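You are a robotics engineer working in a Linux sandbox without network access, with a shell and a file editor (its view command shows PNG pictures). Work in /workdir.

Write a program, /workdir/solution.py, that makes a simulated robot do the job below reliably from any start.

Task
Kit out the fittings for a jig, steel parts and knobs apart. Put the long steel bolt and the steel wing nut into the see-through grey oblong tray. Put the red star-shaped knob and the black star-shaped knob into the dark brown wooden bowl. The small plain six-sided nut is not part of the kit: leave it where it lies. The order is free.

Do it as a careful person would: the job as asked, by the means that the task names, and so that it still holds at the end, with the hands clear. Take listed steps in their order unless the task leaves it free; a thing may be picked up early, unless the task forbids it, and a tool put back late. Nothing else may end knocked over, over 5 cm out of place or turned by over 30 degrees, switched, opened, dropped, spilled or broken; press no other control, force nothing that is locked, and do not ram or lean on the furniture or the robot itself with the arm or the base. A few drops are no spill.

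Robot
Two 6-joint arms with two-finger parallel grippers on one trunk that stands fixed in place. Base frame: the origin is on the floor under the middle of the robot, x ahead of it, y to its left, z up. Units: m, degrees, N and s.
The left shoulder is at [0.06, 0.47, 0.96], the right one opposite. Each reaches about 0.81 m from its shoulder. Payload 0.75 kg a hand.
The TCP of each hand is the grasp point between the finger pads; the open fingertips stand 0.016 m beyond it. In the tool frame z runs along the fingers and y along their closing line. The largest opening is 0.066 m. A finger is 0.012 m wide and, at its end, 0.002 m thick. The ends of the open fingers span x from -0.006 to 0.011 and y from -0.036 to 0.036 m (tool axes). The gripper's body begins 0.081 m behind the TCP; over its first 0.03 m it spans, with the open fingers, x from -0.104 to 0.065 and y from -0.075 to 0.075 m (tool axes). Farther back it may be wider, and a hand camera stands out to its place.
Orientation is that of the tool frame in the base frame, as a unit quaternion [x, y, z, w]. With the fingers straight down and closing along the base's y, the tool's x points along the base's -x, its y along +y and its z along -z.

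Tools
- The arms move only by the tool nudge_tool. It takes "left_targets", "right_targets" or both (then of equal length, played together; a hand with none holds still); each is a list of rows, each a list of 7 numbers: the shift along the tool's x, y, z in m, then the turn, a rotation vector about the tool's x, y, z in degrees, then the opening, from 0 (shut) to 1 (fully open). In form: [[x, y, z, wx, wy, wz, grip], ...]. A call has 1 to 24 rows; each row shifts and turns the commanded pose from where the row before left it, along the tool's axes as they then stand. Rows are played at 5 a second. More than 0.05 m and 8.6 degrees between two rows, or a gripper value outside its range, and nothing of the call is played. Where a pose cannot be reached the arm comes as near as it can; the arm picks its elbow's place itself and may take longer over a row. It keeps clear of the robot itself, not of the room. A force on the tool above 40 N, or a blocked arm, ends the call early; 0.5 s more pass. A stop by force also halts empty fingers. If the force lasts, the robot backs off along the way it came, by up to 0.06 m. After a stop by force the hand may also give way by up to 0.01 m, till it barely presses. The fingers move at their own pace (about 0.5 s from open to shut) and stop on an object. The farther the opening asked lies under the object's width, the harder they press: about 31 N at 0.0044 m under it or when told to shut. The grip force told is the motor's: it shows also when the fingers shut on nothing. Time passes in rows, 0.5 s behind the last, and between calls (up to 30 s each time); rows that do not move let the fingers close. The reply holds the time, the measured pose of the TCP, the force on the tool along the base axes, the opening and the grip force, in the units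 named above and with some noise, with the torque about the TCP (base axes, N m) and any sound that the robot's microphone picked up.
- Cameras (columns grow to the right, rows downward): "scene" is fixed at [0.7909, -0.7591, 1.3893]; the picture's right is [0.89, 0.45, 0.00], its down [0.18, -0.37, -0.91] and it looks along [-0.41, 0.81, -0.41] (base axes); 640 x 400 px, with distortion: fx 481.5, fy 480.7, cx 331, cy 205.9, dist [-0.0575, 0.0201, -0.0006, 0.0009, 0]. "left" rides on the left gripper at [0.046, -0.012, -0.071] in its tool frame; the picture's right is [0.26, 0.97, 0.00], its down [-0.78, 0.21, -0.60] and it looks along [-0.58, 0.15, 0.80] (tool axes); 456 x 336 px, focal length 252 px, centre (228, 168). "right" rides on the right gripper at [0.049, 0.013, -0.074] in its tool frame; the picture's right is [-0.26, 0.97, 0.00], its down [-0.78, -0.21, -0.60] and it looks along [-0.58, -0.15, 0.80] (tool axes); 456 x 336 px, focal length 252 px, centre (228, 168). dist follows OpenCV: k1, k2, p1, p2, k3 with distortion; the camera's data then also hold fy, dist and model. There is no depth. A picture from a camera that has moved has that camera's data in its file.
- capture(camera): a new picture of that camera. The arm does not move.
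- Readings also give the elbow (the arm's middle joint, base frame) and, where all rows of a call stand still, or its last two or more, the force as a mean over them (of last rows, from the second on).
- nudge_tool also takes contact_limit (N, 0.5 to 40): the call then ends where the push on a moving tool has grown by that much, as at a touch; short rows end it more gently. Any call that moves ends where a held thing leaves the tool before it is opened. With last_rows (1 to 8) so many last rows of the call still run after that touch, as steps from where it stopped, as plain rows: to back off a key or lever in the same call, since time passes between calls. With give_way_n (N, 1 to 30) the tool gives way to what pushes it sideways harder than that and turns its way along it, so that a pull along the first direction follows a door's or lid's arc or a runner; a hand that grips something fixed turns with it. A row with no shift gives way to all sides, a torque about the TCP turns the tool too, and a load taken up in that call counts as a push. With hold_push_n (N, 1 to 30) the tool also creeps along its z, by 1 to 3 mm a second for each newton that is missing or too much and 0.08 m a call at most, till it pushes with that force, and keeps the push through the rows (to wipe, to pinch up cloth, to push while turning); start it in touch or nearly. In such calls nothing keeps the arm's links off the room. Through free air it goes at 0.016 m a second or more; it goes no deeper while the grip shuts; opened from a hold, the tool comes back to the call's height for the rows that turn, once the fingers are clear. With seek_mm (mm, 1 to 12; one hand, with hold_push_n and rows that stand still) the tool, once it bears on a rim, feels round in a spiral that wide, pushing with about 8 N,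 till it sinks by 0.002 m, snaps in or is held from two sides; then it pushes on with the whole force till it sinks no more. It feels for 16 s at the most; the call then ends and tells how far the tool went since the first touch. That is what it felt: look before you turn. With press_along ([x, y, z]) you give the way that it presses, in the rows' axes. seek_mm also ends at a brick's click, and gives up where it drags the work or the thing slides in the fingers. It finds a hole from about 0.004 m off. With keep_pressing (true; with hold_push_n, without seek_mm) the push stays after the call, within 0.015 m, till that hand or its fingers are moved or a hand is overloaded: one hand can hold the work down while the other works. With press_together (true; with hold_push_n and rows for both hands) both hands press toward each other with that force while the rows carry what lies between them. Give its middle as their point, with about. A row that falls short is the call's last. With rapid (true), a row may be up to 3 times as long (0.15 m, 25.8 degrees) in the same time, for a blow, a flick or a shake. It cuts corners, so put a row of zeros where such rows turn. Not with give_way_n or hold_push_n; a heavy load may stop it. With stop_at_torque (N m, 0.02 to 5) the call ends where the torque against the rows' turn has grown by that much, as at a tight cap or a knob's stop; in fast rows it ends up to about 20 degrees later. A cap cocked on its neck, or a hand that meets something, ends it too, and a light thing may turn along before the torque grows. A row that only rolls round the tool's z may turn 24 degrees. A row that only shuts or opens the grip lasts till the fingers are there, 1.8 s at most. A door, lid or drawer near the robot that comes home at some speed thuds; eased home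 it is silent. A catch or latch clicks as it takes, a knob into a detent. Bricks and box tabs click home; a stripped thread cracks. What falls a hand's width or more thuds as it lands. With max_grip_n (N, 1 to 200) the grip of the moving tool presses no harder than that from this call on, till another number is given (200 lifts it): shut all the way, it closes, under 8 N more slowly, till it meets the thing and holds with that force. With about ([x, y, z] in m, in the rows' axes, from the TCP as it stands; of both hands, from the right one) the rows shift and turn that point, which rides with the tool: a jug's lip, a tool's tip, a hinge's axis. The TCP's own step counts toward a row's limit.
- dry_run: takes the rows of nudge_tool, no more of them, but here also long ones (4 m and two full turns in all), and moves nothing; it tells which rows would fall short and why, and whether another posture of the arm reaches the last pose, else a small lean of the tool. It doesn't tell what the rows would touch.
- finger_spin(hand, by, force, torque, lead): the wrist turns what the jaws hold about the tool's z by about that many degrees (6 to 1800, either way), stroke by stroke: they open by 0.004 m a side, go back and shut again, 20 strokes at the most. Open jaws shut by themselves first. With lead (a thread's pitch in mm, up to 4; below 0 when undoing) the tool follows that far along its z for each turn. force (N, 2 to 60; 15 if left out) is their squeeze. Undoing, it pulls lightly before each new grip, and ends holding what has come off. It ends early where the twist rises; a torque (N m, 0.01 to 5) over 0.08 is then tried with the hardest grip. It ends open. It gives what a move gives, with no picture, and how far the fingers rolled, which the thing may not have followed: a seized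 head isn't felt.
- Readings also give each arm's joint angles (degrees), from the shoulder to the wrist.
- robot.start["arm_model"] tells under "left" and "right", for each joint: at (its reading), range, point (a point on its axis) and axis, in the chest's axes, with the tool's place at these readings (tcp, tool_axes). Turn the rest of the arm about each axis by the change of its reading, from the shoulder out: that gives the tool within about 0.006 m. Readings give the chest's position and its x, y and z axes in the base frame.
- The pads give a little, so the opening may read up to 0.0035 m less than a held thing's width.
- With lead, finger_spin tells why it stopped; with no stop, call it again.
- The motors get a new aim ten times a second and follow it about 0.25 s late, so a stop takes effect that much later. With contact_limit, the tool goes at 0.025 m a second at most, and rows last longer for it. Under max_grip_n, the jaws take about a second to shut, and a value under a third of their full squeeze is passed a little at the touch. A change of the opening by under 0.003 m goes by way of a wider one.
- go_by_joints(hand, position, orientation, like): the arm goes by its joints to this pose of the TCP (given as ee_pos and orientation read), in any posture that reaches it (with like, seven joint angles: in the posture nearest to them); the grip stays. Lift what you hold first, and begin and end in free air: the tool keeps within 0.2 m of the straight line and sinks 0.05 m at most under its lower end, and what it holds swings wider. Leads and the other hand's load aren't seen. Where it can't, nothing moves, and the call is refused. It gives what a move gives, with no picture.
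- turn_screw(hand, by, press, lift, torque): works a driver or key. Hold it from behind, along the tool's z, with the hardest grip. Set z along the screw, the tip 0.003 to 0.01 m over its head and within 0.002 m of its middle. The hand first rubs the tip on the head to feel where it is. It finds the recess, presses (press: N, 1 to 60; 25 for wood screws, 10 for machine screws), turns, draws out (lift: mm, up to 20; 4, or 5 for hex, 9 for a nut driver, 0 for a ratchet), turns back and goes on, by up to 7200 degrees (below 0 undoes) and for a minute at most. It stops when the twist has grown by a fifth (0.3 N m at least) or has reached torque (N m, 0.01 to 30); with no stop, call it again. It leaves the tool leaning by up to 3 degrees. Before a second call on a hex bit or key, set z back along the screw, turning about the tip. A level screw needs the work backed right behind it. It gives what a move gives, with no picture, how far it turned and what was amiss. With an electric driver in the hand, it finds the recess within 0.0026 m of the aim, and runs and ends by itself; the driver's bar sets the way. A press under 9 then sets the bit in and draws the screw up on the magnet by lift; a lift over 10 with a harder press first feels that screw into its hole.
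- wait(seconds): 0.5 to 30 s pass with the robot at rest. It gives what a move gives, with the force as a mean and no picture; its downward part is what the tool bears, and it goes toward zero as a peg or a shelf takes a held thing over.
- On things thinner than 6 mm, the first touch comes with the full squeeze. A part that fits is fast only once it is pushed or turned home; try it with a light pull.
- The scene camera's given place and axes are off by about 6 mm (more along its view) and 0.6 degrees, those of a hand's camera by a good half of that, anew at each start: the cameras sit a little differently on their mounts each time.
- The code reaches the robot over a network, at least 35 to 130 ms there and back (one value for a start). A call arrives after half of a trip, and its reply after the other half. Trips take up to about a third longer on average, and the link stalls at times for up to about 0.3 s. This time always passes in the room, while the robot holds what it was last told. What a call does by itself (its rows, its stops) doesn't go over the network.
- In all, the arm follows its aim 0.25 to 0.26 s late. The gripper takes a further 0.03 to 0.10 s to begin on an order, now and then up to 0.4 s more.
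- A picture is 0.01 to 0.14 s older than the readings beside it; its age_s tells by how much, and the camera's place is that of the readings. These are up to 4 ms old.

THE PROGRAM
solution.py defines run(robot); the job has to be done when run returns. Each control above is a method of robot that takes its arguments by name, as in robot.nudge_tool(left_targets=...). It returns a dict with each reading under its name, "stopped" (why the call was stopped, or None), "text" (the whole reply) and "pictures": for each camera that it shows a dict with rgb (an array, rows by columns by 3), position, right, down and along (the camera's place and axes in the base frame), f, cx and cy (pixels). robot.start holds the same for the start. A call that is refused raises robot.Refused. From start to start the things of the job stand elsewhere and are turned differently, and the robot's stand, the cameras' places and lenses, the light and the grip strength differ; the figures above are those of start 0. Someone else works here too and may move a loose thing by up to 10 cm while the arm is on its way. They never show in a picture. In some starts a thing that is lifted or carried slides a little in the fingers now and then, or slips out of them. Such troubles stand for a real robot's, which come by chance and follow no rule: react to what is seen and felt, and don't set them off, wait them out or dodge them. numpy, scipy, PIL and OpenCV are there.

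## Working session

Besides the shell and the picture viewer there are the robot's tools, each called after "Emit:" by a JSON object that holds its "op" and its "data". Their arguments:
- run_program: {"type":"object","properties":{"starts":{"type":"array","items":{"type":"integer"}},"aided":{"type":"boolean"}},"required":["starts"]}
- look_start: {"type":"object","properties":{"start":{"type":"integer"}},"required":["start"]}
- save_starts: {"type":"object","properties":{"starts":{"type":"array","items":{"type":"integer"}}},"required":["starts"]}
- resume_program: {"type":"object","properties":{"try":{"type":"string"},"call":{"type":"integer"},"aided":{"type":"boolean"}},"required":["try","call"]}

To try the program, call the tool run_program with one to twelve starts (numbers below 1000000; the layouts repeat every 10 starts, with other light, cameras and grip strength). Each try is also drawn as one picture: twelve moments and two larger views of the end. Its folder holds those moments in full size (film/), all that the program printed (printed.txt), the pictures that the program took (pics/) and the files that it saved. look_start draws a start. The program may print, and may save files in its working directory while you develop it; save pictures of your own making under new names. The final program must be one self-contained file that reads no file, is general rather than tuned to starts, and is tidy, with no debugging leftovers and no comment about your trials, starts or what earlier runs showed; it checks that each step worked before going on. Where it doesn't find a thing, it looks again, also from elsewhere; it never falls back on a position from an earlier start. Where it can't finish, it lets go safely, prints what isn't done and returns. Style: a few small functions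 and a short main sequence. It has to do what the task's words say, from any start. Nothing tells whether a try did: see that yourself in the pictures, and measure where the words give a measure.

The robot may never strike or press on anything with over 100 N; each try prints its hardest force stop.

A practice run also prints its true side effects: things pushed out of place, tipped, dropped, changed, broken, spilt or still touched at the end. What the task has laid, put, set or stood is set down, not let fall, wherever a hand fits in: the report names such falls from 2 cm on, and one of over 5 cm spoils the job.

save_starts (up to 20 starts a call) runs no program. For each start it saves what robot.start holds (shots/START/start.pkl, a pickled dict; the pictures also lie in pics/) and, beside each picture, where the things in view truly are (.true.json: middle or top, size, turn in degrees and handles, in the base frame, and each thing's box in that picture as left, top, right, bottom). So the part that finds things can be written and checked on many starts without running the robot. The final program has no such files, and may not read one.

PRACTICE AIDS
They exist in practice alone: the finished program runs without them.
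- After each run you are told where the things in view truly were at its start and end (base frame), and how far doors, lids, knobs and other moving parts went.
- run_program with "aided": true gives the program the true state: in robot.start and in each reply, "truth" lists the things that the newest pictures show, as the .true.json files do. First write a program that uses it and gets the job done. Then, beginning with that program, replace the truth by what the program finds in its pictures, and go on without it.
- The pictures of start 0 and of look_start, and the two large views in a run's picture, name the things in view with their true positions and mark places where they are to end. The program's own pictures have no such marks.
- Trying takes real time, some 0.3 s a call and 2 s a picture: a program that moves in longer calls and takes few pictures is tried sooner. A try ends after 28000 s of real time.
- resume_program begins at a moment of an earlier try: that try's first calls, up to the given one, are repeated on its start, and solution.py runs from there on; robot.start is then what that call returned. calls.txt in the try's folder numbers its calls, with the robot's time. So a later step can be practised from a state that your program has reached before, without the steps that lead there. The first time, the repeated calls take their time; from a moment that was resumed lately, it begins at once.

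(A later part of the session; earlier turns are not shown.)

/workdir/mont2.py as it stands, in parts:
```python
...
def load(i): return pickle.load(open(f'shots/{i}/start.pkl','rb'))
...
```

Emit:
{"op": "run_program", "data": {"starts": [0], "aided": true}}

```text
start 0: the program ran to its end; ended at 39 s after 26 calls; force stops 0; side effects: none; picture: runs/002_start0/film.png
truly, at the start (base frame, m): bolt middle [0.497, -0.342, 0.939], turned -45.0 degrees; clear parts tray middle [0.593, -0.165, 0.947], turned -107.0 degrees; wing nut middle [0.574, -0.279, 0.94], turned 99.0 degrees; star knob middle [0.459, 0.195, 0.95], turned -117.0 degrees; turned walnut bowl middle [0.522, 0.053, 0.957], turned -168.0 degrees; star knob middle [0.733, 0.203, 0.95], turned 113.0 degrees; spare bar lamp middle [0.527, 0.667, 0.941], turned -172.0 degrees
truly, at the end (base frame, m): bolt middle [0.497, -0.342, 0.939], turned -45.0 degrees; clear parts tray middle [0.593, -0.165, 0.947], turned -107.0 degrees; wing nut middle [0.574, -0.279, 0.94], turned 99.0 degrees; star knob middle [0.459, 0.195, 0.95], turned -117.0 degrees; turned walnut bowl middle [0.522, 0.053, 0.957], turned -168.0 degrees; star knob middle [0.733, 0.203, 0.95], turned 113.0 degrees; long cardboard box middle [0.74, -0.78, 1.03], turned -178.0 degrees
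xt', 'time', 'left_ee_pos', 'left_orientation', 'left_wrist_force', 'left_moment', 'left_opening', 'left_grasp_force', 'left_joint angles', 'left_elbow', 'right_ee_pos', 'right_orientation', 'right_wrist_force', 'right_moment', 'right_opening', 'right_grasp_force', 'right_joint angles', 'right_elbow', "left joints allow a turn about the tool's z of", 'chest position', 'chest axes', 'truth', 'pictures']
left 1 22.0 [-58.6  27.1  11.4] [-0.1  -0.81 17.83] [-18.6, 12.0, -17.4] None [] 0.58
left 2 22.8 [-58.2  26.9  11.4] [-0.1  -0.81 17.83] [-17.2, 10.8, -17.6] None [] 0.37
left 3 23.8 [-56.3  28.3  -3.8] [ 1.8   0.95 17.6 ] [20.3, -12.7, 7.8] None [] 0.51
left 4 24.9 [-61.1  43.6  -3.7] [ 1.52  1.49 17.95] [16.4, -10.4, 6.4] None [] 0.58
left 5 26.2 [-66.2  76.8  -2.3] [ 0.91  1.11 18.06] [13.4, -5.9, 4.6] None [] 0.96
left 6 28.8 [-24.   50.1  -4.5] [-5.74 -5.57 28.18] [-8.8, 6.7, -5.5] None [] 1.23
left 7 33.1 [-20.7  47.8 -14.2] [-5.14 -4.98 27.62] [-0.9, 1.3, -4.8] None [] 2.1
left 8 33.9 [ 23.   48.7 -52.8] [ -4.73 -17.49  85.4 ] [-6.9, 2.8, -3.7] None [] 0.68
left 9 35.8 [-78.5 135.1 -50.6] [ -3.43 -16.57  85.01] [17.2, -15.9, 13.8] None [] 1.0
left 10 37.8 [-15.4 -89.2 -93.5] [ -3.16 -18.06  84.6 ] [13.5, -17.1, 7.6] None [] 0.97
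left 11 39.3 [ -67.8 -322.6 -130.6] [ -5.56 -17.95  85.05] [-1.0, 3.4, 2.9] None [] 0.78
taken ['stopped', 'text', 'taken', 'truth', 'pictures']
{'stopped': None, 'text': 'every row is in reach', 'every row is in reach': '', 'truth': [{'name': 'bolt', 'centre': [0.497, -0.342, 0.939], 'size': [0.058, 0.02, 0.017], 'yaw': -45.0, 'tilt': 0, 'foot_top_z': [0.93, 0.947]}, {'name': 'clear parts tray', 'centre': [0.593, -0.165, 0.947], 'size': [0.1, 0.18, 0.035], 'yaw': -107.0, 'tilt': 0, 'foot_top_z': [0.93, 0.965]}, {'name': 'wing nut', 'centre': [0.574, -0.279, 0.94], 'size': [0.038, 0.012, 0.019], 'yaw': 99.0, 'tilt': 0, 'foot_top_z': [0.93, 0.949]}, {'name': 'star knob', 'centre': [0.459, 0.195, 0.95], 'size': [0.043, 0.045, 0.04], 'yaw': -117.0, 'tilt': 0, 'foot_top_z': [0.93, 0.97]}, {'name': 'turned walnut bowl', 'centre': [0.522, 0.053, 0.957], 'size': [0.15, 0.143, 0.055], 'yaw': -168.0, 'tilt': 0, 'foot_top_z': [0.93, 0.985]}, {'name': 'star knob', 'centre': [0.733, 0.203, 0.95], 'size': [0.043, 0.045, 0.04], 'yaw': 113.0, 'tilt': 0, 'foot_top_z': [0.93, 0.97]}, {'name': 'long cardboard box', 'centre': [0.74, -0.78, 1.03], 'size': [0.76, 0.18, 0.2], 'yaw': -178.0, 'tilt': 0, 'foot_top_z': [0.93, 1.13]}], 'pictures': {}}
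```

```bash
cd /workdir; ls runs runs/002_start0 runs/002_start0/*/; cut -c1-400 runs/002_start0/printed.txt | head -70; head -8 runs/002_start0/calls.txt | cut -c1-250
```

```text
runs:
002_start0

runs/002_start0:
calls.txt
film
film.png
log.pkl
pics
printed.txt
solution.py

runs/002_start0/film/:
00_0s.png
01_6s.png
02_6s.png
03_14s.png
04_19s.png
05_25s.png
06_25s.png
07_33s.png
08_39s.png
09_39s.png
10_39s.png
11_39s.png

runs/002_start0/pics/:
000_left.json
000_left.png
000_right.json
000_right.png
000_scene.json
000_scene.png
031_scene.json
031_scene.png
/workdir/runs/002_start0 ['Refused', 'start']
[{'name': 'bolt', 'centre': [0.497, -0.342, 0.939], 'size': [0.058, 0.02, 0.017], 'yaw': -45.0, 'tilt': 0, 'foot_top_z': [0.93, 0.947]}, {'name': 'clear parts tray', 'centre': [0.593, -0.165, 0.947], 'size': [0.1, 0.18, 0.035], 'yaw': -107.0, 'tilt': 0, 'foot_top_z': [0.93, 0.965]}, {'name': 'wing nut', 'centre': [0.574, -0.279, 0.94], 'size': [0.038, 0.012, 0.019], 'yaw': 99.0, 'tilt': 0, 'foot_t
right 0 1.6 [-2.5 -0.3 -0.1] [ 0.34  0.11 -0.11] [-17.6, -12.2, -17.7] None [] 0.85
time: 1.6
left_ee_pos: [0.3006, 0.4696, 1.1677]
left_orientation: [-0.001, 1.0, -0.001, -0.003]
left_wrist_force: [-0.2, -0.6, 1.1]
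left_moment: [0.04, 0.01, 0.04]
left_opening: 0.0662
left_grasp_force: 0.0
left_joint angles: [0.0, -18.7, 0.0, 88.4, 0.1, 110.6, 0.1]
left_elbow: [0.0216, 0.4718, 1.2644]
right_ee_pos: [0.3975, -0.2503, 1.1699]
right_orientation: [0.001, 1.0, 0.003, -0.001]
right_wrist_force: [-17.6, -12.2, -17.7]
right_moment: [0.15, -0.32, -0.03]
right_opening: 0.0661
right_grasp_force: 0.0
right_joint angles: [33.0, 14.9, 0.0, 48.4, 0.3, 116.7, 33.1]
right_elbow: [0.172, -0.4005, 1.2338]
right joints allow a turn about the tool's z of: [140.0, -200.0]
chest position: [0.0001, 0.0001, 0.96]
chest axes: [[1.0, 0.0, 0.0], [0.0, 1.0, 0.0], [0.0, 0.0, 1.0]]
['stopped', 'text', 'time', 'left_ee_pos', 'left_orientation', 'left_wrist_force', 'left_moment', 'left_opening', 'left_grasp_force', 'left_joint angles', 'left_elbow', 'right_ee_pos', 'right_orientation', 'right_wrist_force', 'right_moment', 'right_opening', 'right_grasp_force', 'right_joint angles', 'right_elbow', "right joints allow a turn about the tool's z of", 'chest position', 'chest axes',
right 1 2.7 [-58.7 -27.5  10.1] [  0.61  -0.07 -17.14] [-20.4, -12.5, -17.5] None [] 0.6
right 2 3.5 [-58.5 -27.5  10.1] [  0.61  -0.07 -17.14] [-19.4, -11.2, -16.2] None [] 0.37
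right 3 4.5 [-54.9 -25.   -1.6] [ -0.33   1.22 -17.26] [20.5, 14.4, 8.5] None [] 0.52
right 4 5.6 [-58.2 -40.5  -1.1] [ -0.42   1.76 -17.04] [19.0, 11.3, 9.0] None [] 0.6
right 5 6.9 [-63.8 -71.8   1. ] [  0.21   1.25 -16.86] [14.2, 6.6, 5.9] None [] 1.0
right 6 9.3 [ -8.  -57.   -7.9] [ -1.23 -12.15  -1.98] [-5.3, -4.1, -2.0] None [] 1.16
right 7 13.5 [ -6.8 -55.1 -16. ] [ -1.79 -11.36  -2.19] [-8.4, -5.3, -8.5] None [] 2.06
right 8 14.3 [ 36.9 -56.8 -56.5] [  5.45 -18.08  55.46] [-8.9, -6.6, -5.0] None [] 0.71
right 9 15.5 [ -61.3  -50.3 -105.6] [-30.87   5.89  50.27] [-1.3, 0.2, -1.1] None [] 0.63
right 10 17.5 [  82.3 -144.   -16.8] [-29.85   6.23  51.2 ] [20.7, 8.8, 11.6] None [] 0.96
right 11 18.9 [204.6 -90.6  49.2] [-30.06   5.15  50.42] [-8.2, -1.3, -3.6] None [] 0.69
left 0 20.8 [ 0.5  0.4 -0.5] [0.46 0.   0.  ] [-14.9, 9.4, -14.2] None [] 1.2
time: 20.8
left_ee_pos: [0.4005, 0.2504, 1.1695]
left_orientation: [0.0, 1.0, 0.004, 0.0]
left_wrist_force: [-14.9, 9.4, -14.2]
left_moment: [-0.18, -0.17, -0.07]
left_opening: 0.0662
left_grasp_force: 0.0
left_joint angles: [33.0, 15.9, 0.0, 46.9, -0.4, 117.5, 32.7]
left_elbow: [0.1781, 0.3966, 1.2298]
right_ee_pos: [0.5045, -0.491, 1.2191]
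right_orientation: [-0.42, 0.871, -0.251, -0.043]
right_wrist_force: [-4.3, -0.5, -0.6]
right_moment: [-0.03, -0.06, 0.04]
right_opening: 0.0657
right_grasp_force: 0.0
right_joint angles: [10.0, 31.3, 0.0, 15.1, -36.4, 124.2, -65.0]
right_elbow: [0.2636, -0.4339, 1.1857]
left joints allow a turn about the tool's z of: [200.0, -140.0]
chest position: [0.0001, 0.0001, 0.96]
chest axes: [[1.0, 0.0, 0.0], [0.0, 1.0, 0.0], [0.0, 0.0, 1.0]]
['stopped', 'text', 'time', 'left_ee_pos', 'left_orientation', 'left_wrist_force', 'left_moment', 'left_opening', 'left_grasp_force', 'left_joint angles', 'left_elbow', 'right_ee_pos', 'right_orientation', 'right_wrist_force', 'right_moment', 'right_opening', 'right_grasp_force', 'right_joint angles', 'right_elbow', "left joints allow a turn about the tool's z of", 'chest position', 'chest axes', 
left 1 22.0 [-58.6  27.1  11.4] [-0.1  -0.81 17.83] [-18.6, 12.0, -17.4] None [] 0.58
left 2 22.8 [-58.2  26.9  11.4] [-0.1  -0.81 17.83] [-17.2, 10.8, -17.6] None [] 0.37
left 3 23.8 [-56.3  28.3  -3.8] [ 1.8   0.95 17.6 ] [20.3, -12.7, 7.8] None [] 0.51
left 4 24.9 [-61.1  43.6  -3.7] [ 1.52  1.49 17.95] [16.4, -10.4, 6.4] None [] 0.58
left 5 26.2 [-66.2  76.8  -2.3] [ 0.91  1.11 18.06] [13.4, -5.9, 4.6] None [] 0.96
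left 6 28.8 [-24.   50.1  -4.5] [-5.74 -5.57 28.18] [-8.8, 6.7, -5.5] None [] 1.23
left 7 33.1 [-20.7  47.8 -14.2] [-5.14 -4.98 27.62] [-0.9, 1.3, -4.8] None [] 2.1
left 8 33.9 [ 23.   48.7 -52.8] [ -4.73 -17.49  85.4 ] [-6.9, 2.8, -3.7] None [] 0.68
left 9 35.8 [-78.5 135.1 -50.6] [ -3.43 -16.57  85.01] [17.2, -15.9, 13.8] None [] 1.0
left 10 37.8 [-15.4 -89.2 -93.5] [ -3.16 -18.06  84.6 ] [13.5, -17.1, 7.6] None [] 0.97
left 11 39.3 [ -67.8 -322.6 -130.6] [ -5.56 -17.95  85.05] [-1.0, 3.4, 2.9] None [] 0.78
taken ['stopped', 'text', 'taken', 'truth', 'pictures']
{'stopped': None, 'text': 'every row is in reach', 'every row is in reach': '', 'truth': [{'name': 'bolt', 'centre': [0.497, -0.342, 0.939], 'size': [0.058, 0.02, 0.017], 'yaw': -45.0, 'tilt': 0, 'foot_top_z': [0.93, 0.947]}, {'name': 'clear parts tray', 'centre': [0.593, -0.165, 0.947], 'size': [0.1, 0.18, 0.035], 'yaw': -107.0, 'tilt': 0, 'foot_top_z': [0.93, 0.965]}, {'name': 'wing nut', 'centr
1 1.6 s nudge_tool
2 2.7 s nudge_tool
3 3.5 s nudge_tool
4 4.5 s nudge_tool
5 5.6 s nudge_tool
6 6.9 s nudge_tool
7 9.3 s nudge_tool
8 13.5 s nudge_tool
```

```bash
cd /workdir; cat > kin.py <<'E'
import numpy as np, pickle, time, os
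from scipy.spatial.transform import Rotation as Rot
def pose(r,h): return np.array(r[h+'_ee_pos']), Rot.from_quat(r[h+'_orientation']).as_matrix()
def orient(az,tilt,roll=0):
    return (Rot.from_euler('z',az,degrees=True)*Rot.from_euler('y',180-tilt,degrees=True)*Rot.from_euler('z',roll,degrees=True)).as_matrix()
def rows(p0,R0,p1,R1,g,step=0.04,ang=7):
    rv=Rot.from_matrix(R0.T@R1).as_rotvec()
    n=int(max(1,np.ceil(np.linalg.norm(p1-p0)/step),np.ceil(np.degrees(np.linalg.norm(rv))/ang)))
    out=[];R=R0
    for i in range(n):
        out.append([*(R.T@(p1-p0)/n),*np.degrees(rv/n),g]); R=R@Rot.from_rotvec(rv/n).as_matrix()
    return [[float(x) for x in r] for r in out]
def wristinfo(h,p,R):
    S=np.array([0.06,0.47 if h=='left' else -0.47,0.96])
    W=p-0.2*R[:,2]-S; D=np.linalg.norm(W); r=np.hypot(*W[:2])
    if D>0.6058: return D,None
    el=np.arctan2(W[2],r)-np.arccos((D*D+0.3**2-0.3058**2)/(2*D*0.3))
    f=np.r_[np.cos(el)*W[:2]/r,np.sin(el)]
    return D,np.degrees(np.arccos(f@R[:,2]))
def fk(model,q):
    R=np.eye(3);t=np.zeros(3)
    for a,p,at,v in zip(model['axis'],model['point'],model['at'],q):
        a=np.array(a)
        if not a.any(): continue
        Q=Rot.from_rotvec(a/np.linalg.norm(a)*np.radians(v-at)).as_matrix(); p=np.array(p)
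        t=t+R@(p-Q@p); R=R@Q
    return R@np.array(model['tcp'])+t+[0,0,0.96], R@np.array(model['tool_axes']).T
E
cat kin.py > solution.py; cat >> solution.py <<'E'
LOG=[]
def run(robot):
    r=robot.start; LOG.append(('start',None,None,r,None))
    T={t['name']:np.array(t['centre']) for t in r['truth']}
    rng=np.random.default_rng(1)
    for h,s in (('right',-1),('left',1)):
        p,R=pose(r,h)
        S=np.array([0.06,s*0.47,0.96])
        tgt=(T['clear parts tray']+T['turned walnut bowl'])/2
        seq=[]
        while len(seq)<14:
            az=np.degrees(np.arctan2(*(tgt-S)[[1,0]]))+rng.uniform(-25,25)
            R1=orient(az,rng.uniform(-10,40),rng.uniform(-50,50) if len(seq)>3 else 0)
            look=R1@np.array([-0.40,0,0.91])
            if look[2]>-0.5: continue
            q=tgt+rng.uniform(-.04,.04,3)*[1,1,0]-look*rng.uniform(0.2,0.4)-R1@np.array([0.048,0,-0.073])
            D,b=wristinfo(h,q,R1)
            if D<0.59 and b<120 and 1.07<q[2]<1.25: seq.append((q,R1))
        seq.append((np.array([0.3,s*0.45,1.16]),orient(0,0)))
        for k,(q,R1) in enumerate(seq):
            r=robot.nudge_tool(**{h+'_targets':rows(p,R,q,R1,1.0)})
            p,R=q,R1
            pm,Rm=pose(r,h)
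            print(h,k,round(r['time'],2),np.round((pm-q)*1000,1),np.round(Rot.from_matrix(Rm@R1.T).as_rotvec(degrees=True),2),r[h+'_wrist_force'],r['stopped'],r[h+'_joint angles'])
            c=robot.capture(camera=h)
            LOG.append((h,q,R1,r,c))
    pickle.dump(LOG,open('log.pkl','wb'))
E
```

```text
(no output)
```

Emit:
{"op": "run_program", "data": {"starts": [0,4,7], "aided": true}}

```text
start 0: the program ran to its end; ended at 59 s after 60 calls; force stops 0; side effects: none; picture: runs/003_start0/film.png
truly, at the start (base frame, m): bolt middle [0.497, -0.342, 0.939], turned -45.0 degrees; clear parts tray middle [0.593, -0.165, 0.947], turned -107.0 degrees; wing nut middle [0.574, -0.279, 0.94], turned 99.0 degrees; star knob middle [0.459, 0.195, 0.95], turned -117.0 degrees; turned walnut bowl middle [0.522, 0.053, 0.957], turned -168.0 degrees; star knob middle [0.733, 0.203, 0.95], turned 113.0 degrees; spare bar lamp middle [0.527, 0.667, 0.941], turned -172.0 degrees
truly, at the end (base frame, m): bolt middle [0.497, -0.342, 0.939], turned -45.0 degrees; clear parts tray middle [0.593, -0.165, 0.947], turned -107.0 degrees; wing nut middle [0.574, -0.279, 0.94], turned 99.0 degrees; star knob middle [0.459, 0.195, 0.95], turned -117.0 degrees; turned walnut bowl middle [0.522, 0.053, 0.957], turned -168.0 degrees; star knob middle [0.733, 0.203, 0.95], turned 113.0 degrees; spare bar lamp middle [0.527, 0.667, 0.941], turned -172.0 degrees
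 3.9, 7.0] None [42.9, 22.4, 0.0, 55.2, -2.8, 78.7, 3.0]
right 9 18.2 [ -0.4   0.5 -10.6] [ 0.1   1.29 -0.43] [-8.6, -2.6, -9.1] None [22.4, 19.4, 0.0, 63.0, 18.9, 77.7, -55.9]
right 10 19.4 [-0.5 -2.9  1. ] [0.81 0.07 0.04] [-20.9, -10.4, -12.5] None [25.9, 23.5, 0.0, 53.3, 11.1, 84.1, -42.2]
right 11 22.2 [ 4.   0.7 -5.7] [-0.25  0.66  0.06] [9.8, 11.5, 6.1] None [54.1, -3.6, 0.0, 90.3, -11.7, 57.8, 65.2]
right 12 25.4 [-2.1 -2.2  0.6] [ 0.53  0.39 -0.2 ] [-15.7, -4.3, -11.5] None [18.5, 4.0, 0.0, 73.2, 19.5, 82.8, -59.3]
right 13 28.2 [-0.4 -2.4  0.8] [ 0.32 -0.04  0.14] [-9.8, -18.4, -16.6] None [61.6, 16.7, 0.0, 48.5, -14.3, 98.0, 49.7]
right 14 30.8 [ 3.5 -0.3 -1.8] [0.92 0.23 0.  ] [8.2, 0.6, 6.3] None [3.9, -18.7, 0.0, 90.3, 0.9, 108.6, 4.1]
left 0 33.7 [-3.2  3.3 -5.2] [ 1.11 -0.02  0.33] [-10.9, 16.9, -14.1] None [58.8, 23.1, 0.0, 41.3, -9.2, 93.3, 18.4]
left 1 34.9 [  0.2  -0.8 -11.3] [1.84 0.37 0.35] [9.3, -11.2, 7.6] None [48.3, 23.9, 0.0, 54.5, 1.7, 75.6, -5.8]
left 2 35.9 [  3.5  -4.3 -23. ] [2.08 1.35 0.23] [18.5, -14.9, 8.5] None [40.0, 21.1, 0.0, 57.9, 8.5, 73.6, -17.6]
left 3 37.1 [  3.3  -6.8 -13.6] [ 1.5   0.82 -0.09] [9.5, -12.3, 5.3] None [53.8, 0.8, 0.0, 81.8, -9.6, 68.9, 17.6]
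left 4 38.9 [-0.8  1.5 -4.7] [ 1.11 -0.27 -0.42] [-6.4, 16.0, -9.7] None [66.8, 15.3, 0.0, 66.0, -22.1, 74.6, 69.5]
left 5 41.6 [-1.2 -1.6 -6.6] [ 0.93 -0.03  0.16] [-10.6, 11.6, -11.8] None [48.2, 13.9, 0.0, 58.1, -6.1, 83.2, -19.1]
left 6 44.8 [-0.1  2.6 -6.6] [ 1.25 -0.04 -0.22] [-11.4, 22.8, -8.5] None [62.7, 33.0, 0.0, 46.8, -21.5, 72.8, 77.4]
left 7 46.2 [  3.6  -6.3 -22.4] [2.59 0.68 0.21] [2.7, -4.0, -4.4] None [58.4, 15.7, 0.0, 55.0, -8.3, 86.4, 52.6]
left 8 48.1 [-1.2 -0.1  0.3] [ 0.5  -0.36  0.15] [-2.6, 1.7, 3.0] None [54.6, 17.1, 0.0, 60.1, -6.6, 74.3, 11.7]
left 9 49.9 [-1.5  3.2 -4. ] [ 1.03  0.41 -0.  ] [-17.2, 12.7, -7.5] None [38.0, 29.2, 0.0, 52.0, 6.7, 66.2, -46.5]
left 10 51.7 [  5.6  -2.2 -17.7] [ 1.79  0.81 -0.28] [15.0, -10.9, 4.8] None [32.0, 11.9, 0.0, 74.6, 20.1, 69.0, -24.2]
left 11 53.3 [-0.6  2.4 -3.3] [0.83 0.14 0.48] [-17.9, 12.7, -10.0] None [36.5, 29.4, 0.0, 49.0, 12.1, 77.9, -48.4]
left 12 54.7 [  4.4  -2.3 -15.1] [1.54 1.46 0.08] [17.3, -7.4, 5.5] None [21.0, 9.7, 0.0, 77.4, 26.6, 66.9, -88.7]
left 13 56.4 [-0.5  2.5 -4. ] [ 0.51  0.04 -0.25] [-15.0, 15.3, -10.6] None [46.5, 26.4, 0.0, 48.5, -8.7, 75.3, -27.9]
left 14 59.4 [ 4.4 -1.8 -2.4] [ 0.34  0.23 -0.23] [10.9, -2.0, 7.4] None [5.4, -18.5, 0.0, 90.3, -0.3, 108.4, 5.0]

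start 4: the program ran to its end; ended at 64 s after 60 calls; force stops 0; side effects: none; picture: runs/003_start4/film.png
truly, at the start (base frame, m): bolt middle [0.411, -0.401, 0.939], turned -48.0 degrees; clear parts tray middle [0.453, -0.252, 0.947], turned -153.0 degrees; wing nut middle [0.612, -0.248, 0.94], turned 146.0 degrees; star knob middle [0.369, 0.186, 0.95], turned -131.0 degrees; turned walnut bowl middle [0.406, -0.033, 0.957], turned -16.0 degrees; star knob middle [0.504, 0.178, 0.95], turned 10.0 degrees; spare bar lamp middle [0.527, 0.667, 0.941], turned -172.0 degrees; nut middle [0.607, -0.1, 0.934], turned -180.0 degrees
truly, at the end (base frame, m): bolt middle [0.411, -0.401, 0.939], turned -48.0 degrees; clear parts tray middle [0.453, -0.252, 0.947], turned -153.0 degrees; wing nut middle [0.612, -0.248, 0.94], turned 146.0 degrees; star knob middle [0.369, 0.186, 0.95], turned -131.0 degrees; turned walnut bowl middle [0.406, -0.033, 0.957], turned -16.0 degrees; star knob middle [0.504, 0.178, 0.95], turned 10.0 degrees; spare bar lamp middle [0.527, 0.667, 0.941], turned -172.0 degrees
.3, 2.5] None [38.6, 0.3, 0.0, 71.5, -2.4, 99.5, -36.6]
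right 9 24.6 [ 1.1  2.  -3.5] [-0.73  0.1   0.14] [7.1, 11.6, 10.6] None [61.3, -20.4, 0.0, 99.8, -11.5, 77.6, 40.9]
right 10 25.8 [ 0.3  3.1 -2.4] [-0.5   0.09 -0.06] [4.9, 11.9, 9.0] None [67.6, -24.0, 0.0, 107.7, -17.7, 74.8, 59.2]
right 11 27.2 [-4.3 -1.9  1.2] [ 0.12 -0.49 -0.06] [-10.5, -9.6, -9.9] None [45.6, -6.6, 0.0, 91.7, -2.4, 75.2, 40.5]
right 12 28.8 [ 2.6  1.4 -4.9] [-0.52  0.73 -0.23] [10.9, 9.4, 7.3] None [39.4, -16.2, 0.0, 106.3, 8.7, 62.4, 8.1]
right 13 30.7 [-1.4 -2.5  0.6] [ 0.68 -0.18 -0.57] [-9.5, -12.4, -10.4] None [48.9, -4.9, 0.0, 89.7, -6.6, 82.0, 0.6]
right 14 33.1 [  4.    0.4 -11.7] [0.46 1.03 0.23] [1.2, 0.6, -9.9] None [4.3, -18.6, 0.0, 92.3, 0.6, 107.4, 4.2]
left 0 36.6 [ 1.3  2.8 -4.3] [1.07 0.22 0.59] [-19.3, 21.0, -14.1] None [47.9, 34.0, 0.0, 38.9, 12.9, 84.5, -29.2]
left 1 38.0 [  4.7  -2.9 -17.4] [ 2.21  0.82 -0.1 ] [9.8, -18.2, 8.4] None [62.0, 13.1, 0.0, 74.0, -0.9, 63.4, 1.0]
left 2 39.0 [ 2.3  1.9 -9. ] [ 1.01 -0.08 -0.1 ] [-5.7, 14.1, -8.6] None [64.9, 13.0, 0.0, 68.7, -5.7, 69.4, 10.1]
left 3 40.6 [ 0.1  0.1 -5.8] [ 1.05 -0.22  0.27] [-14.5, 23.0, -13.2] None [57.4, 32.6, 0.0, 41.3, 4.7, 81.9, -12.1]
left 4 42.0 [  3.3  -5.4 -22.2] [ 1.98  0.7  -0.1 ] [10.7, -26.2, 7.5] None [68.2, 28.5, 0.0, 50.3, -14.5, 81.3, -3.6]
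left 5 43.5 [  3.3  -7.7 -15.5] [1.7  0.2  0.06] [11.0, -19.2, 10.2] None [60.9, 14.2, 0.0, 59.3, -6.1, 82.6, -18.7]
left 6 46.7 [ 0.5  1.5 -6.3] [ 1.06  0.   -0.41] [-5.1, 27.2, -10.5] None [75.2, 31.2, 0.0, 49.7, -21.2, 71.6, 77.9]
left 7 48.4 [ -1.1  -8.3 -18.2] [ 1.76 -0.23  0.18] [4.9, -17.8, 8.5] None [72.6, 13.1, 0.0, 58.3, -9.0, 85.2, 54.7]
left 8 50.4 [-1.9  0.2 -0.5] [ 0.42 -0.42  0.2 ] [0.0, -1.5, 5.5] None [66.6, 16.7, 0.0, 60.9, -6.5, 73.9, 11.5]
left 9 52.4 [-2.2  2.7 -6. ] [1.14 0.2  0.04] [-14.1, 17.7, -7.9] None [49.6, 25.6, 0.0, 58.4, 7.3, 63.6, -47.7]
left 10 54.5 [  6.   -4.1 -15.9] [ 1.62  0.32 -0.3 ] [12.0, -13.8, 5.0] None [44.7, 9.8, 0.0, 77.3, 20.2, 68.0, -24.1]
left 11 56.3 [ 0.8  1.2 -3.2] [0.79 0.19 0.64] [-16.0, 18.5, -11.8] None [49.5, 27.3, 0.0, 52.5, 12.1, 76.3, -47.8]
left 12 58.3 [  4.7  -4.4 -14.7] [1.54 1.14 0.08] [17.0, -11.3, 7.1] None [34.0, 7.5, 0.0, 80.4, 26.6, 65.9, -88.5]
left 13 60.2 [ 0.3  1.8 -5. ] [ 0.59  0.18 -0.39] [-11.6, 19.3, -11.1] None [57.9, 22.8, 0.0, 54.4, -8.1, 73.1, -28.5]
left 14 63.6 [ 4.9 -0.6 -5.7] [ 0.23  1.03 -0.34] [0.8, -0.5, -9.1] None [5.0, -18.1, 0.0, 90.6, -0.2, 108.6, 4.5]

start 7: the program ran to its end; ended at 58 s after 60 calls; force stops 0; side effects: none; picture: runs/003_start7/film.png
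truly, at the start (base frame, m): bolt middle [0.455, -0.292, 0.939], turned 153.0 degrees; clear parts tray middle [0.448, -0.049, 0.947], turned 170.0 degrees; wing nut middle [0.6, -0.167, 0.94], turned 7.0 degrees; star knob middle [0.512, 0.36, 0.95], turned -39.0 degrees; turned walnut bowl middle [0.506, 0.142, 0.957], turned 94.0 degrees; star knob middle [0.745, 0.245, 0.95], turned -25.0 degrees; end chest top drawer middle [0.514, -0.38, 0.785], slid to 0.0 (shut 0.0, open 0.42)
truly, at the end (base frame, m): bolt middle [0.455, -0.292, 0.939], turned 153.0 degrees; clear parts tray middle [0.448, -0.049, 0.947], turned 170.0 degrees; wing nut middle [0.6, -0.167, 0.94], turned 7.0 degrees; star knob middle [0.512, 0.36, 0.95], turned -39.0 degrees; turned walnut bowl middle [0.506, 0.142, 0.957], turned 94.0 degrees; star knob middle [0.745, 0.245, 0.95], turned -25.0 degrees; end chest top drawer middle [0.514, -0.38, 0.785], slid to 0.0 (shut 0.0, open 0.42)
truly, parts that move: end chest top drawer slides from 0 (shut) to 420 (open) mm: 0 at the start, 0 to 0 on the way, 0 at the end
15.2, 18.7, 6.7] None [54.4, 20.6, 0.0, 63.8, -6.7, 73.4, -13.8]
right 9 18.9 [  1.7   3.4 -19. ] [-1.54  1.54 -0.03] [-2.1, -0.6, -8.2] None [32.9, 13.3, 0.0, 71.1, 16.4, 68.8, -76.6]
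right 10 21.4 [-1.3  0.6 -3.2] [-0.8  -0.21  0.46] [-7.9, -18.1, -11.8] None [64.8, 16.1, 0.0, 59.7, -13.4, 82.2, 18.7]
right 11 22.8 [-3.8 -1.6 -2.5] [-1.2  -0.27 -0.37] [-14.3, -14.1, -11.4] None [41.8, 17.6, 0.0, 60.9, 13.9, 78.2, -11.4]
right 12 24.5 [  1.4   2.2 -15.1] [-1.85  0.92  0.64] [14.4, 13.0, 5.7] None [41.1, 9.3, 0.0, 82.9, 15.8, 59.1, 10.1]
right 13 25.8 [  2.1   2.8 -15.6] [-1.73  0.75 -0.13] [12.1, 14.9, 4.9] None [52.9, 8.1, 0.0, 87.6, 8.7, 50.7, 21.9]
right 14 28.8 [ 0.3  4.1 -5. ] [0.23 0.8  0.  ] [0.1, 0.2, -8.1] None [5.5, -19.0, 0.0, 91.2, 0.3, 108.6, 5.6]
left 0 31.4 [-0.2 -1.  -5.9] [0.47 0.58 0.27] [12.9, -8.9, 7.7] None [36.5, 1.3, 0.0, 86.9, 7.8, 69.2, -19.0]
left 1 32.7 [ 0.5  3.9 -1.4] [-0.25  0.3   0.12] [-12.5, 14.5, -10.5] None [44.2, 11.7, 0.0, 71.5, 1.8, 77.0, -4.4]
left 2 34.3 [ 3.9 -1.8 -4. ] [-0.12  0.26  0.04] [8.4, -11.0, 8.6] None [57.3, -13.2, 0.0, 90.1, -7.5, 77.9, 17.2]
left 3 35.8 [-5.4  2.  -0. ] [-0.43 -0.09 -0.17] [-12.8, 14.6, -12.4] None [49.3, 13.0, 0.0, 64.9, -1.4, 87.0, 5.7]
left 4 38.0 [-1.3  2.3  0.5] [-0.25 -0.   -0.22] [-11.8, 18.8, -15.6] None [56.0, 17.2, 0.0, 56.2, -3.7, 91.7, 60.4]
left 5 39.6 [  2.4  -4.  -12.4] [0.98 1.05 0.06] [6.5, -8.5, 0.6] None [44.1, 15.7, 0.0, 59.5, 3.9, 91.9, 25.5]
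left 6 41.2 [ 4.2 -3.3 -5.6] [0.27 0.58 0.32] [12.6, -9.9, 10.7] None [45.1, -2.5, 0.0, 73.6, 3.4, 90.8, 3.3]
left 7 43.4 [-2.6 -0.1  6.4] [-0.36 -0.37 -0.21] [2.1, -1.8, 7.6] None [34.0, 1.0, 0.0, 91.5, 10.4, 54.1, -52.2]
left 8 44.9 [-1.3  1.4 -0.6] [-0.55  0.25 -0.02] [-18.7, 9.2, -14.4] None [29.3, 16.1, 0.0, 52.8, 10.6, 90.7, -69.6]
left 9 47.2 [ 2.5 -1.4 -3.9] [ 0.12  0.74 -0.73] [13.9, -6.3, 7.0] None [23.7, -12.9, 0.0, 101.9, 24.8, 68.8, -32.9]
left 10 49.0 [-4.8  3.4 -0.1] [-0.19  0.58  0.29] [-11.9, 9.1, -6.9] None [31.3, 0.5, 0.0, 90.5, 15.9, 66.4, -55.9]
left 11 50.1 [-3.2  2.2  0.6] [-0.34  0.05  0.24] [-15.0, 11.3, -10.3] None [36.9, 12.8, 0.0, 73.7, 10.9, 75.1, -56.1]
left 12 51.9 [ 5.1 -2.5 -5.9] [-0.08  0.54  0.02] [15.7, -2.8, 5.2] None [8.1, -12.1, 0.0, 102.0, 33.0, 69.2, -101.9]
left 13 53.7 [-3.1  3.2  0.9] [-0.51  0.21 -0.08] [-18.4, 9.2, -11.1] None [25.9, 16.0, 0.0, 65.3, 21.7, 74.7, -89.8]
left 14 57.8 [ 5.   0.4 -4.2] [-0.92  0.46 -0.92] [10.5, -2.1, 6.6] None [3.8, -18.4, 0.0, 90.6, 0.9, 108.3, 3.2]
```

```bash
cd /workdir; cat > m3.py <<'E'
import pickle,cv2,numpy as np,sys
L=pickle.load(open('runs/003_start4/log.pkl','rb'))
ims=[]
for h,q,R,r,c in L[1:]:
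    p=c['pictures'][h]; im=p['rgb'].copy()
    for t in c['truth']:
        if 'size' not in t: continue
        d=np.array(t['centre'])-p['position']; z=d@p['along']
        u,v=p['cx']+p['f']*(d@p['right'])/z,p['cy']+p['f']*(d@p['down'])/z
        cv2.drawMarker(im,(int(u),int(v)),(0,255,0),cv2.MARKER_CROSS,9,1)
    ims.append(im)
print(c['truth'][0], {k:v for k,v in p.items() if k!='rgb'})
ims=[ims[i] for i in (0,1,2,5,8,15,16,19,23)]
cv2.imwrite('v/a.png',np.vstack([np.hstack(ims[k:k+3]) for k in (0,3,6)])[...,::-1])
E
python3 m3.py; ls runs/003_start4/pics | head
```

```text
{'name': 'bolt', 'centre': [0.411, -0.401, 0.939], 'size': [0.058, 0.02, 0.017], 'yaw': -48.0, 'tilt': 0, 'foot_top_z': [0.93, 0.947]} {'position': array([0.2573, 0.4375, 1.2287]), 'right': array([-0.2546,  0.967 ,  0.0055]), 'down': array([0.7865, 0.2037, 0.583 ]), 'along': array([ 0.5627,  0.1528, -0.8124]), 'f': 251.5, 'cx': 228.0, 'cy': 168.0, 'age_s': 0.031}
000_left.json
000_left.png
000_right.json
000_right.png
000_scene.json
000_scene.png
002_right.json
002_right.png
004_right.json
004_right.png
```

View /workdir/v/a.png

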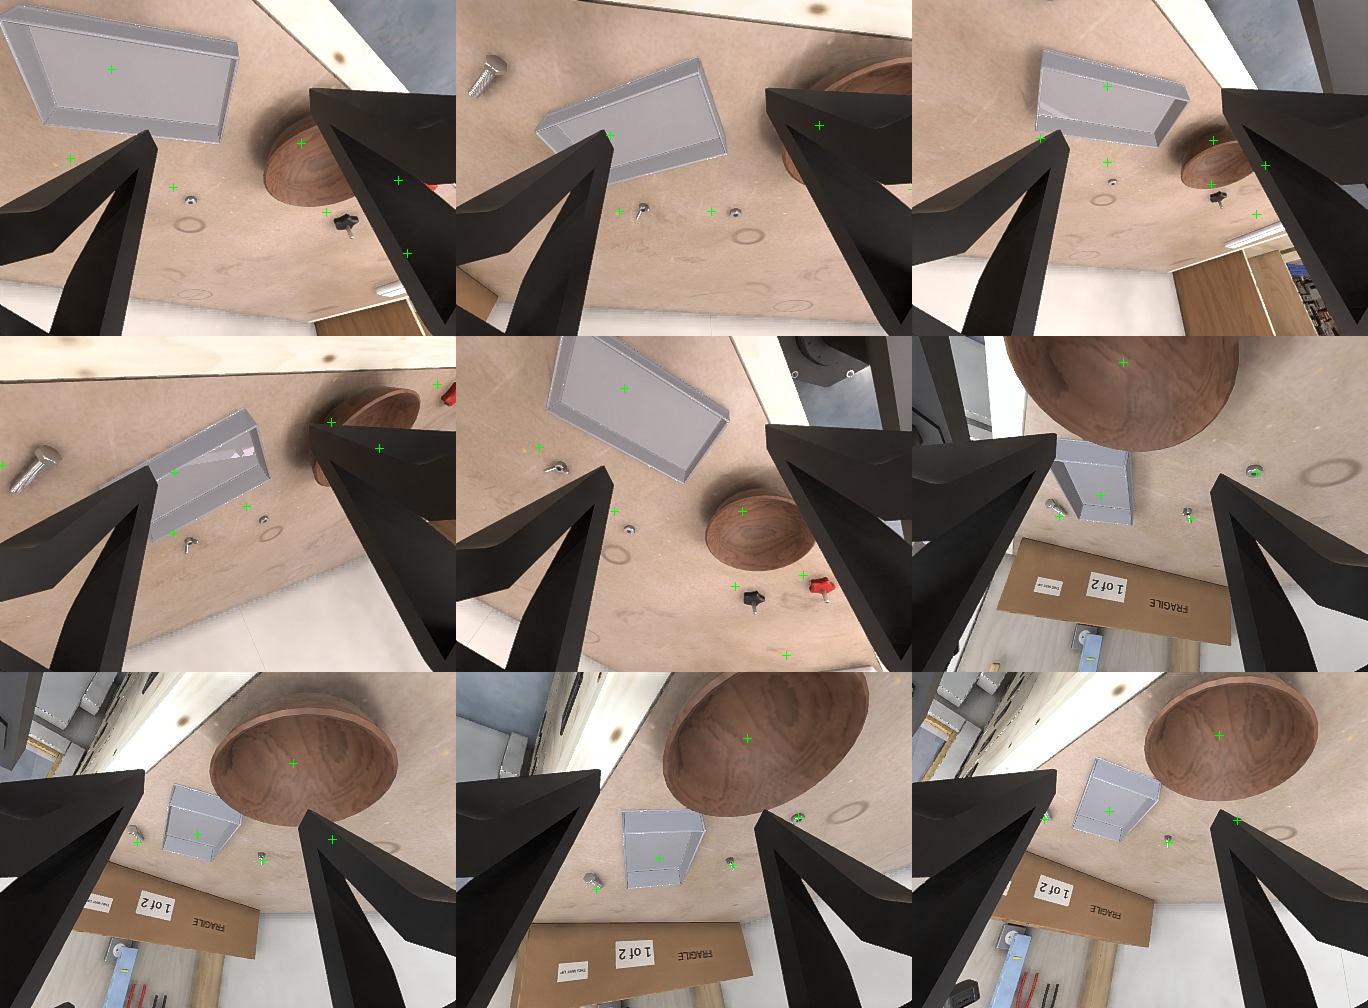

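```bash
cd /workdir; cat > m4.py <<'E'
import pickle,cv2,numpy as np,sys
def ortho(p,x0=0.25,x1=0.85,y0=-0.45,y1=0.35,res=0.0015):
    X,Y=np.meshgrid(np.arange(x1,x0,-res),np.arange(y1,y0,-res),indexing='ij')
    d=np.stack([X,Y,np.full_like(X,0.93)],-1)-p['position']; z=d@p['along']
    u,v=p['cx']+p['f']*(d@p['right'])/z,p['cy']+p['f']*(d@p['down'])/z
    u[z<0]=-1
    return cv2.remap(p['rgb'],u.astype('f4'),v.astype('f4'),cv2.INTER_LINEAR)
ims=[]
for st,idx in ((4,(1,2,16)),(0,(1,2,16))):
  L=pickle.load(open(f'runs/003_start{st}/log.pkl','rb'))
  for i in idx:
    h,q,R,r,c=L[i]
    o=ortho(c['pictures'][h]); g=np.log(o.astype('f4').mean(2)+5)
    g=cv2.GaussianBlur(g,(0,0),1)-cv2.GaussianBlur(g,(0,0),6)
    ims.append(np.clip(128+g*3000,0,255).astype('u1'))
cv2.imwrite('v/a.png',np.vstack([np.hstack(ims[k:k+3]) for k in (0,3)]))
E
python3 m4.py
```

```text
(no output)
```

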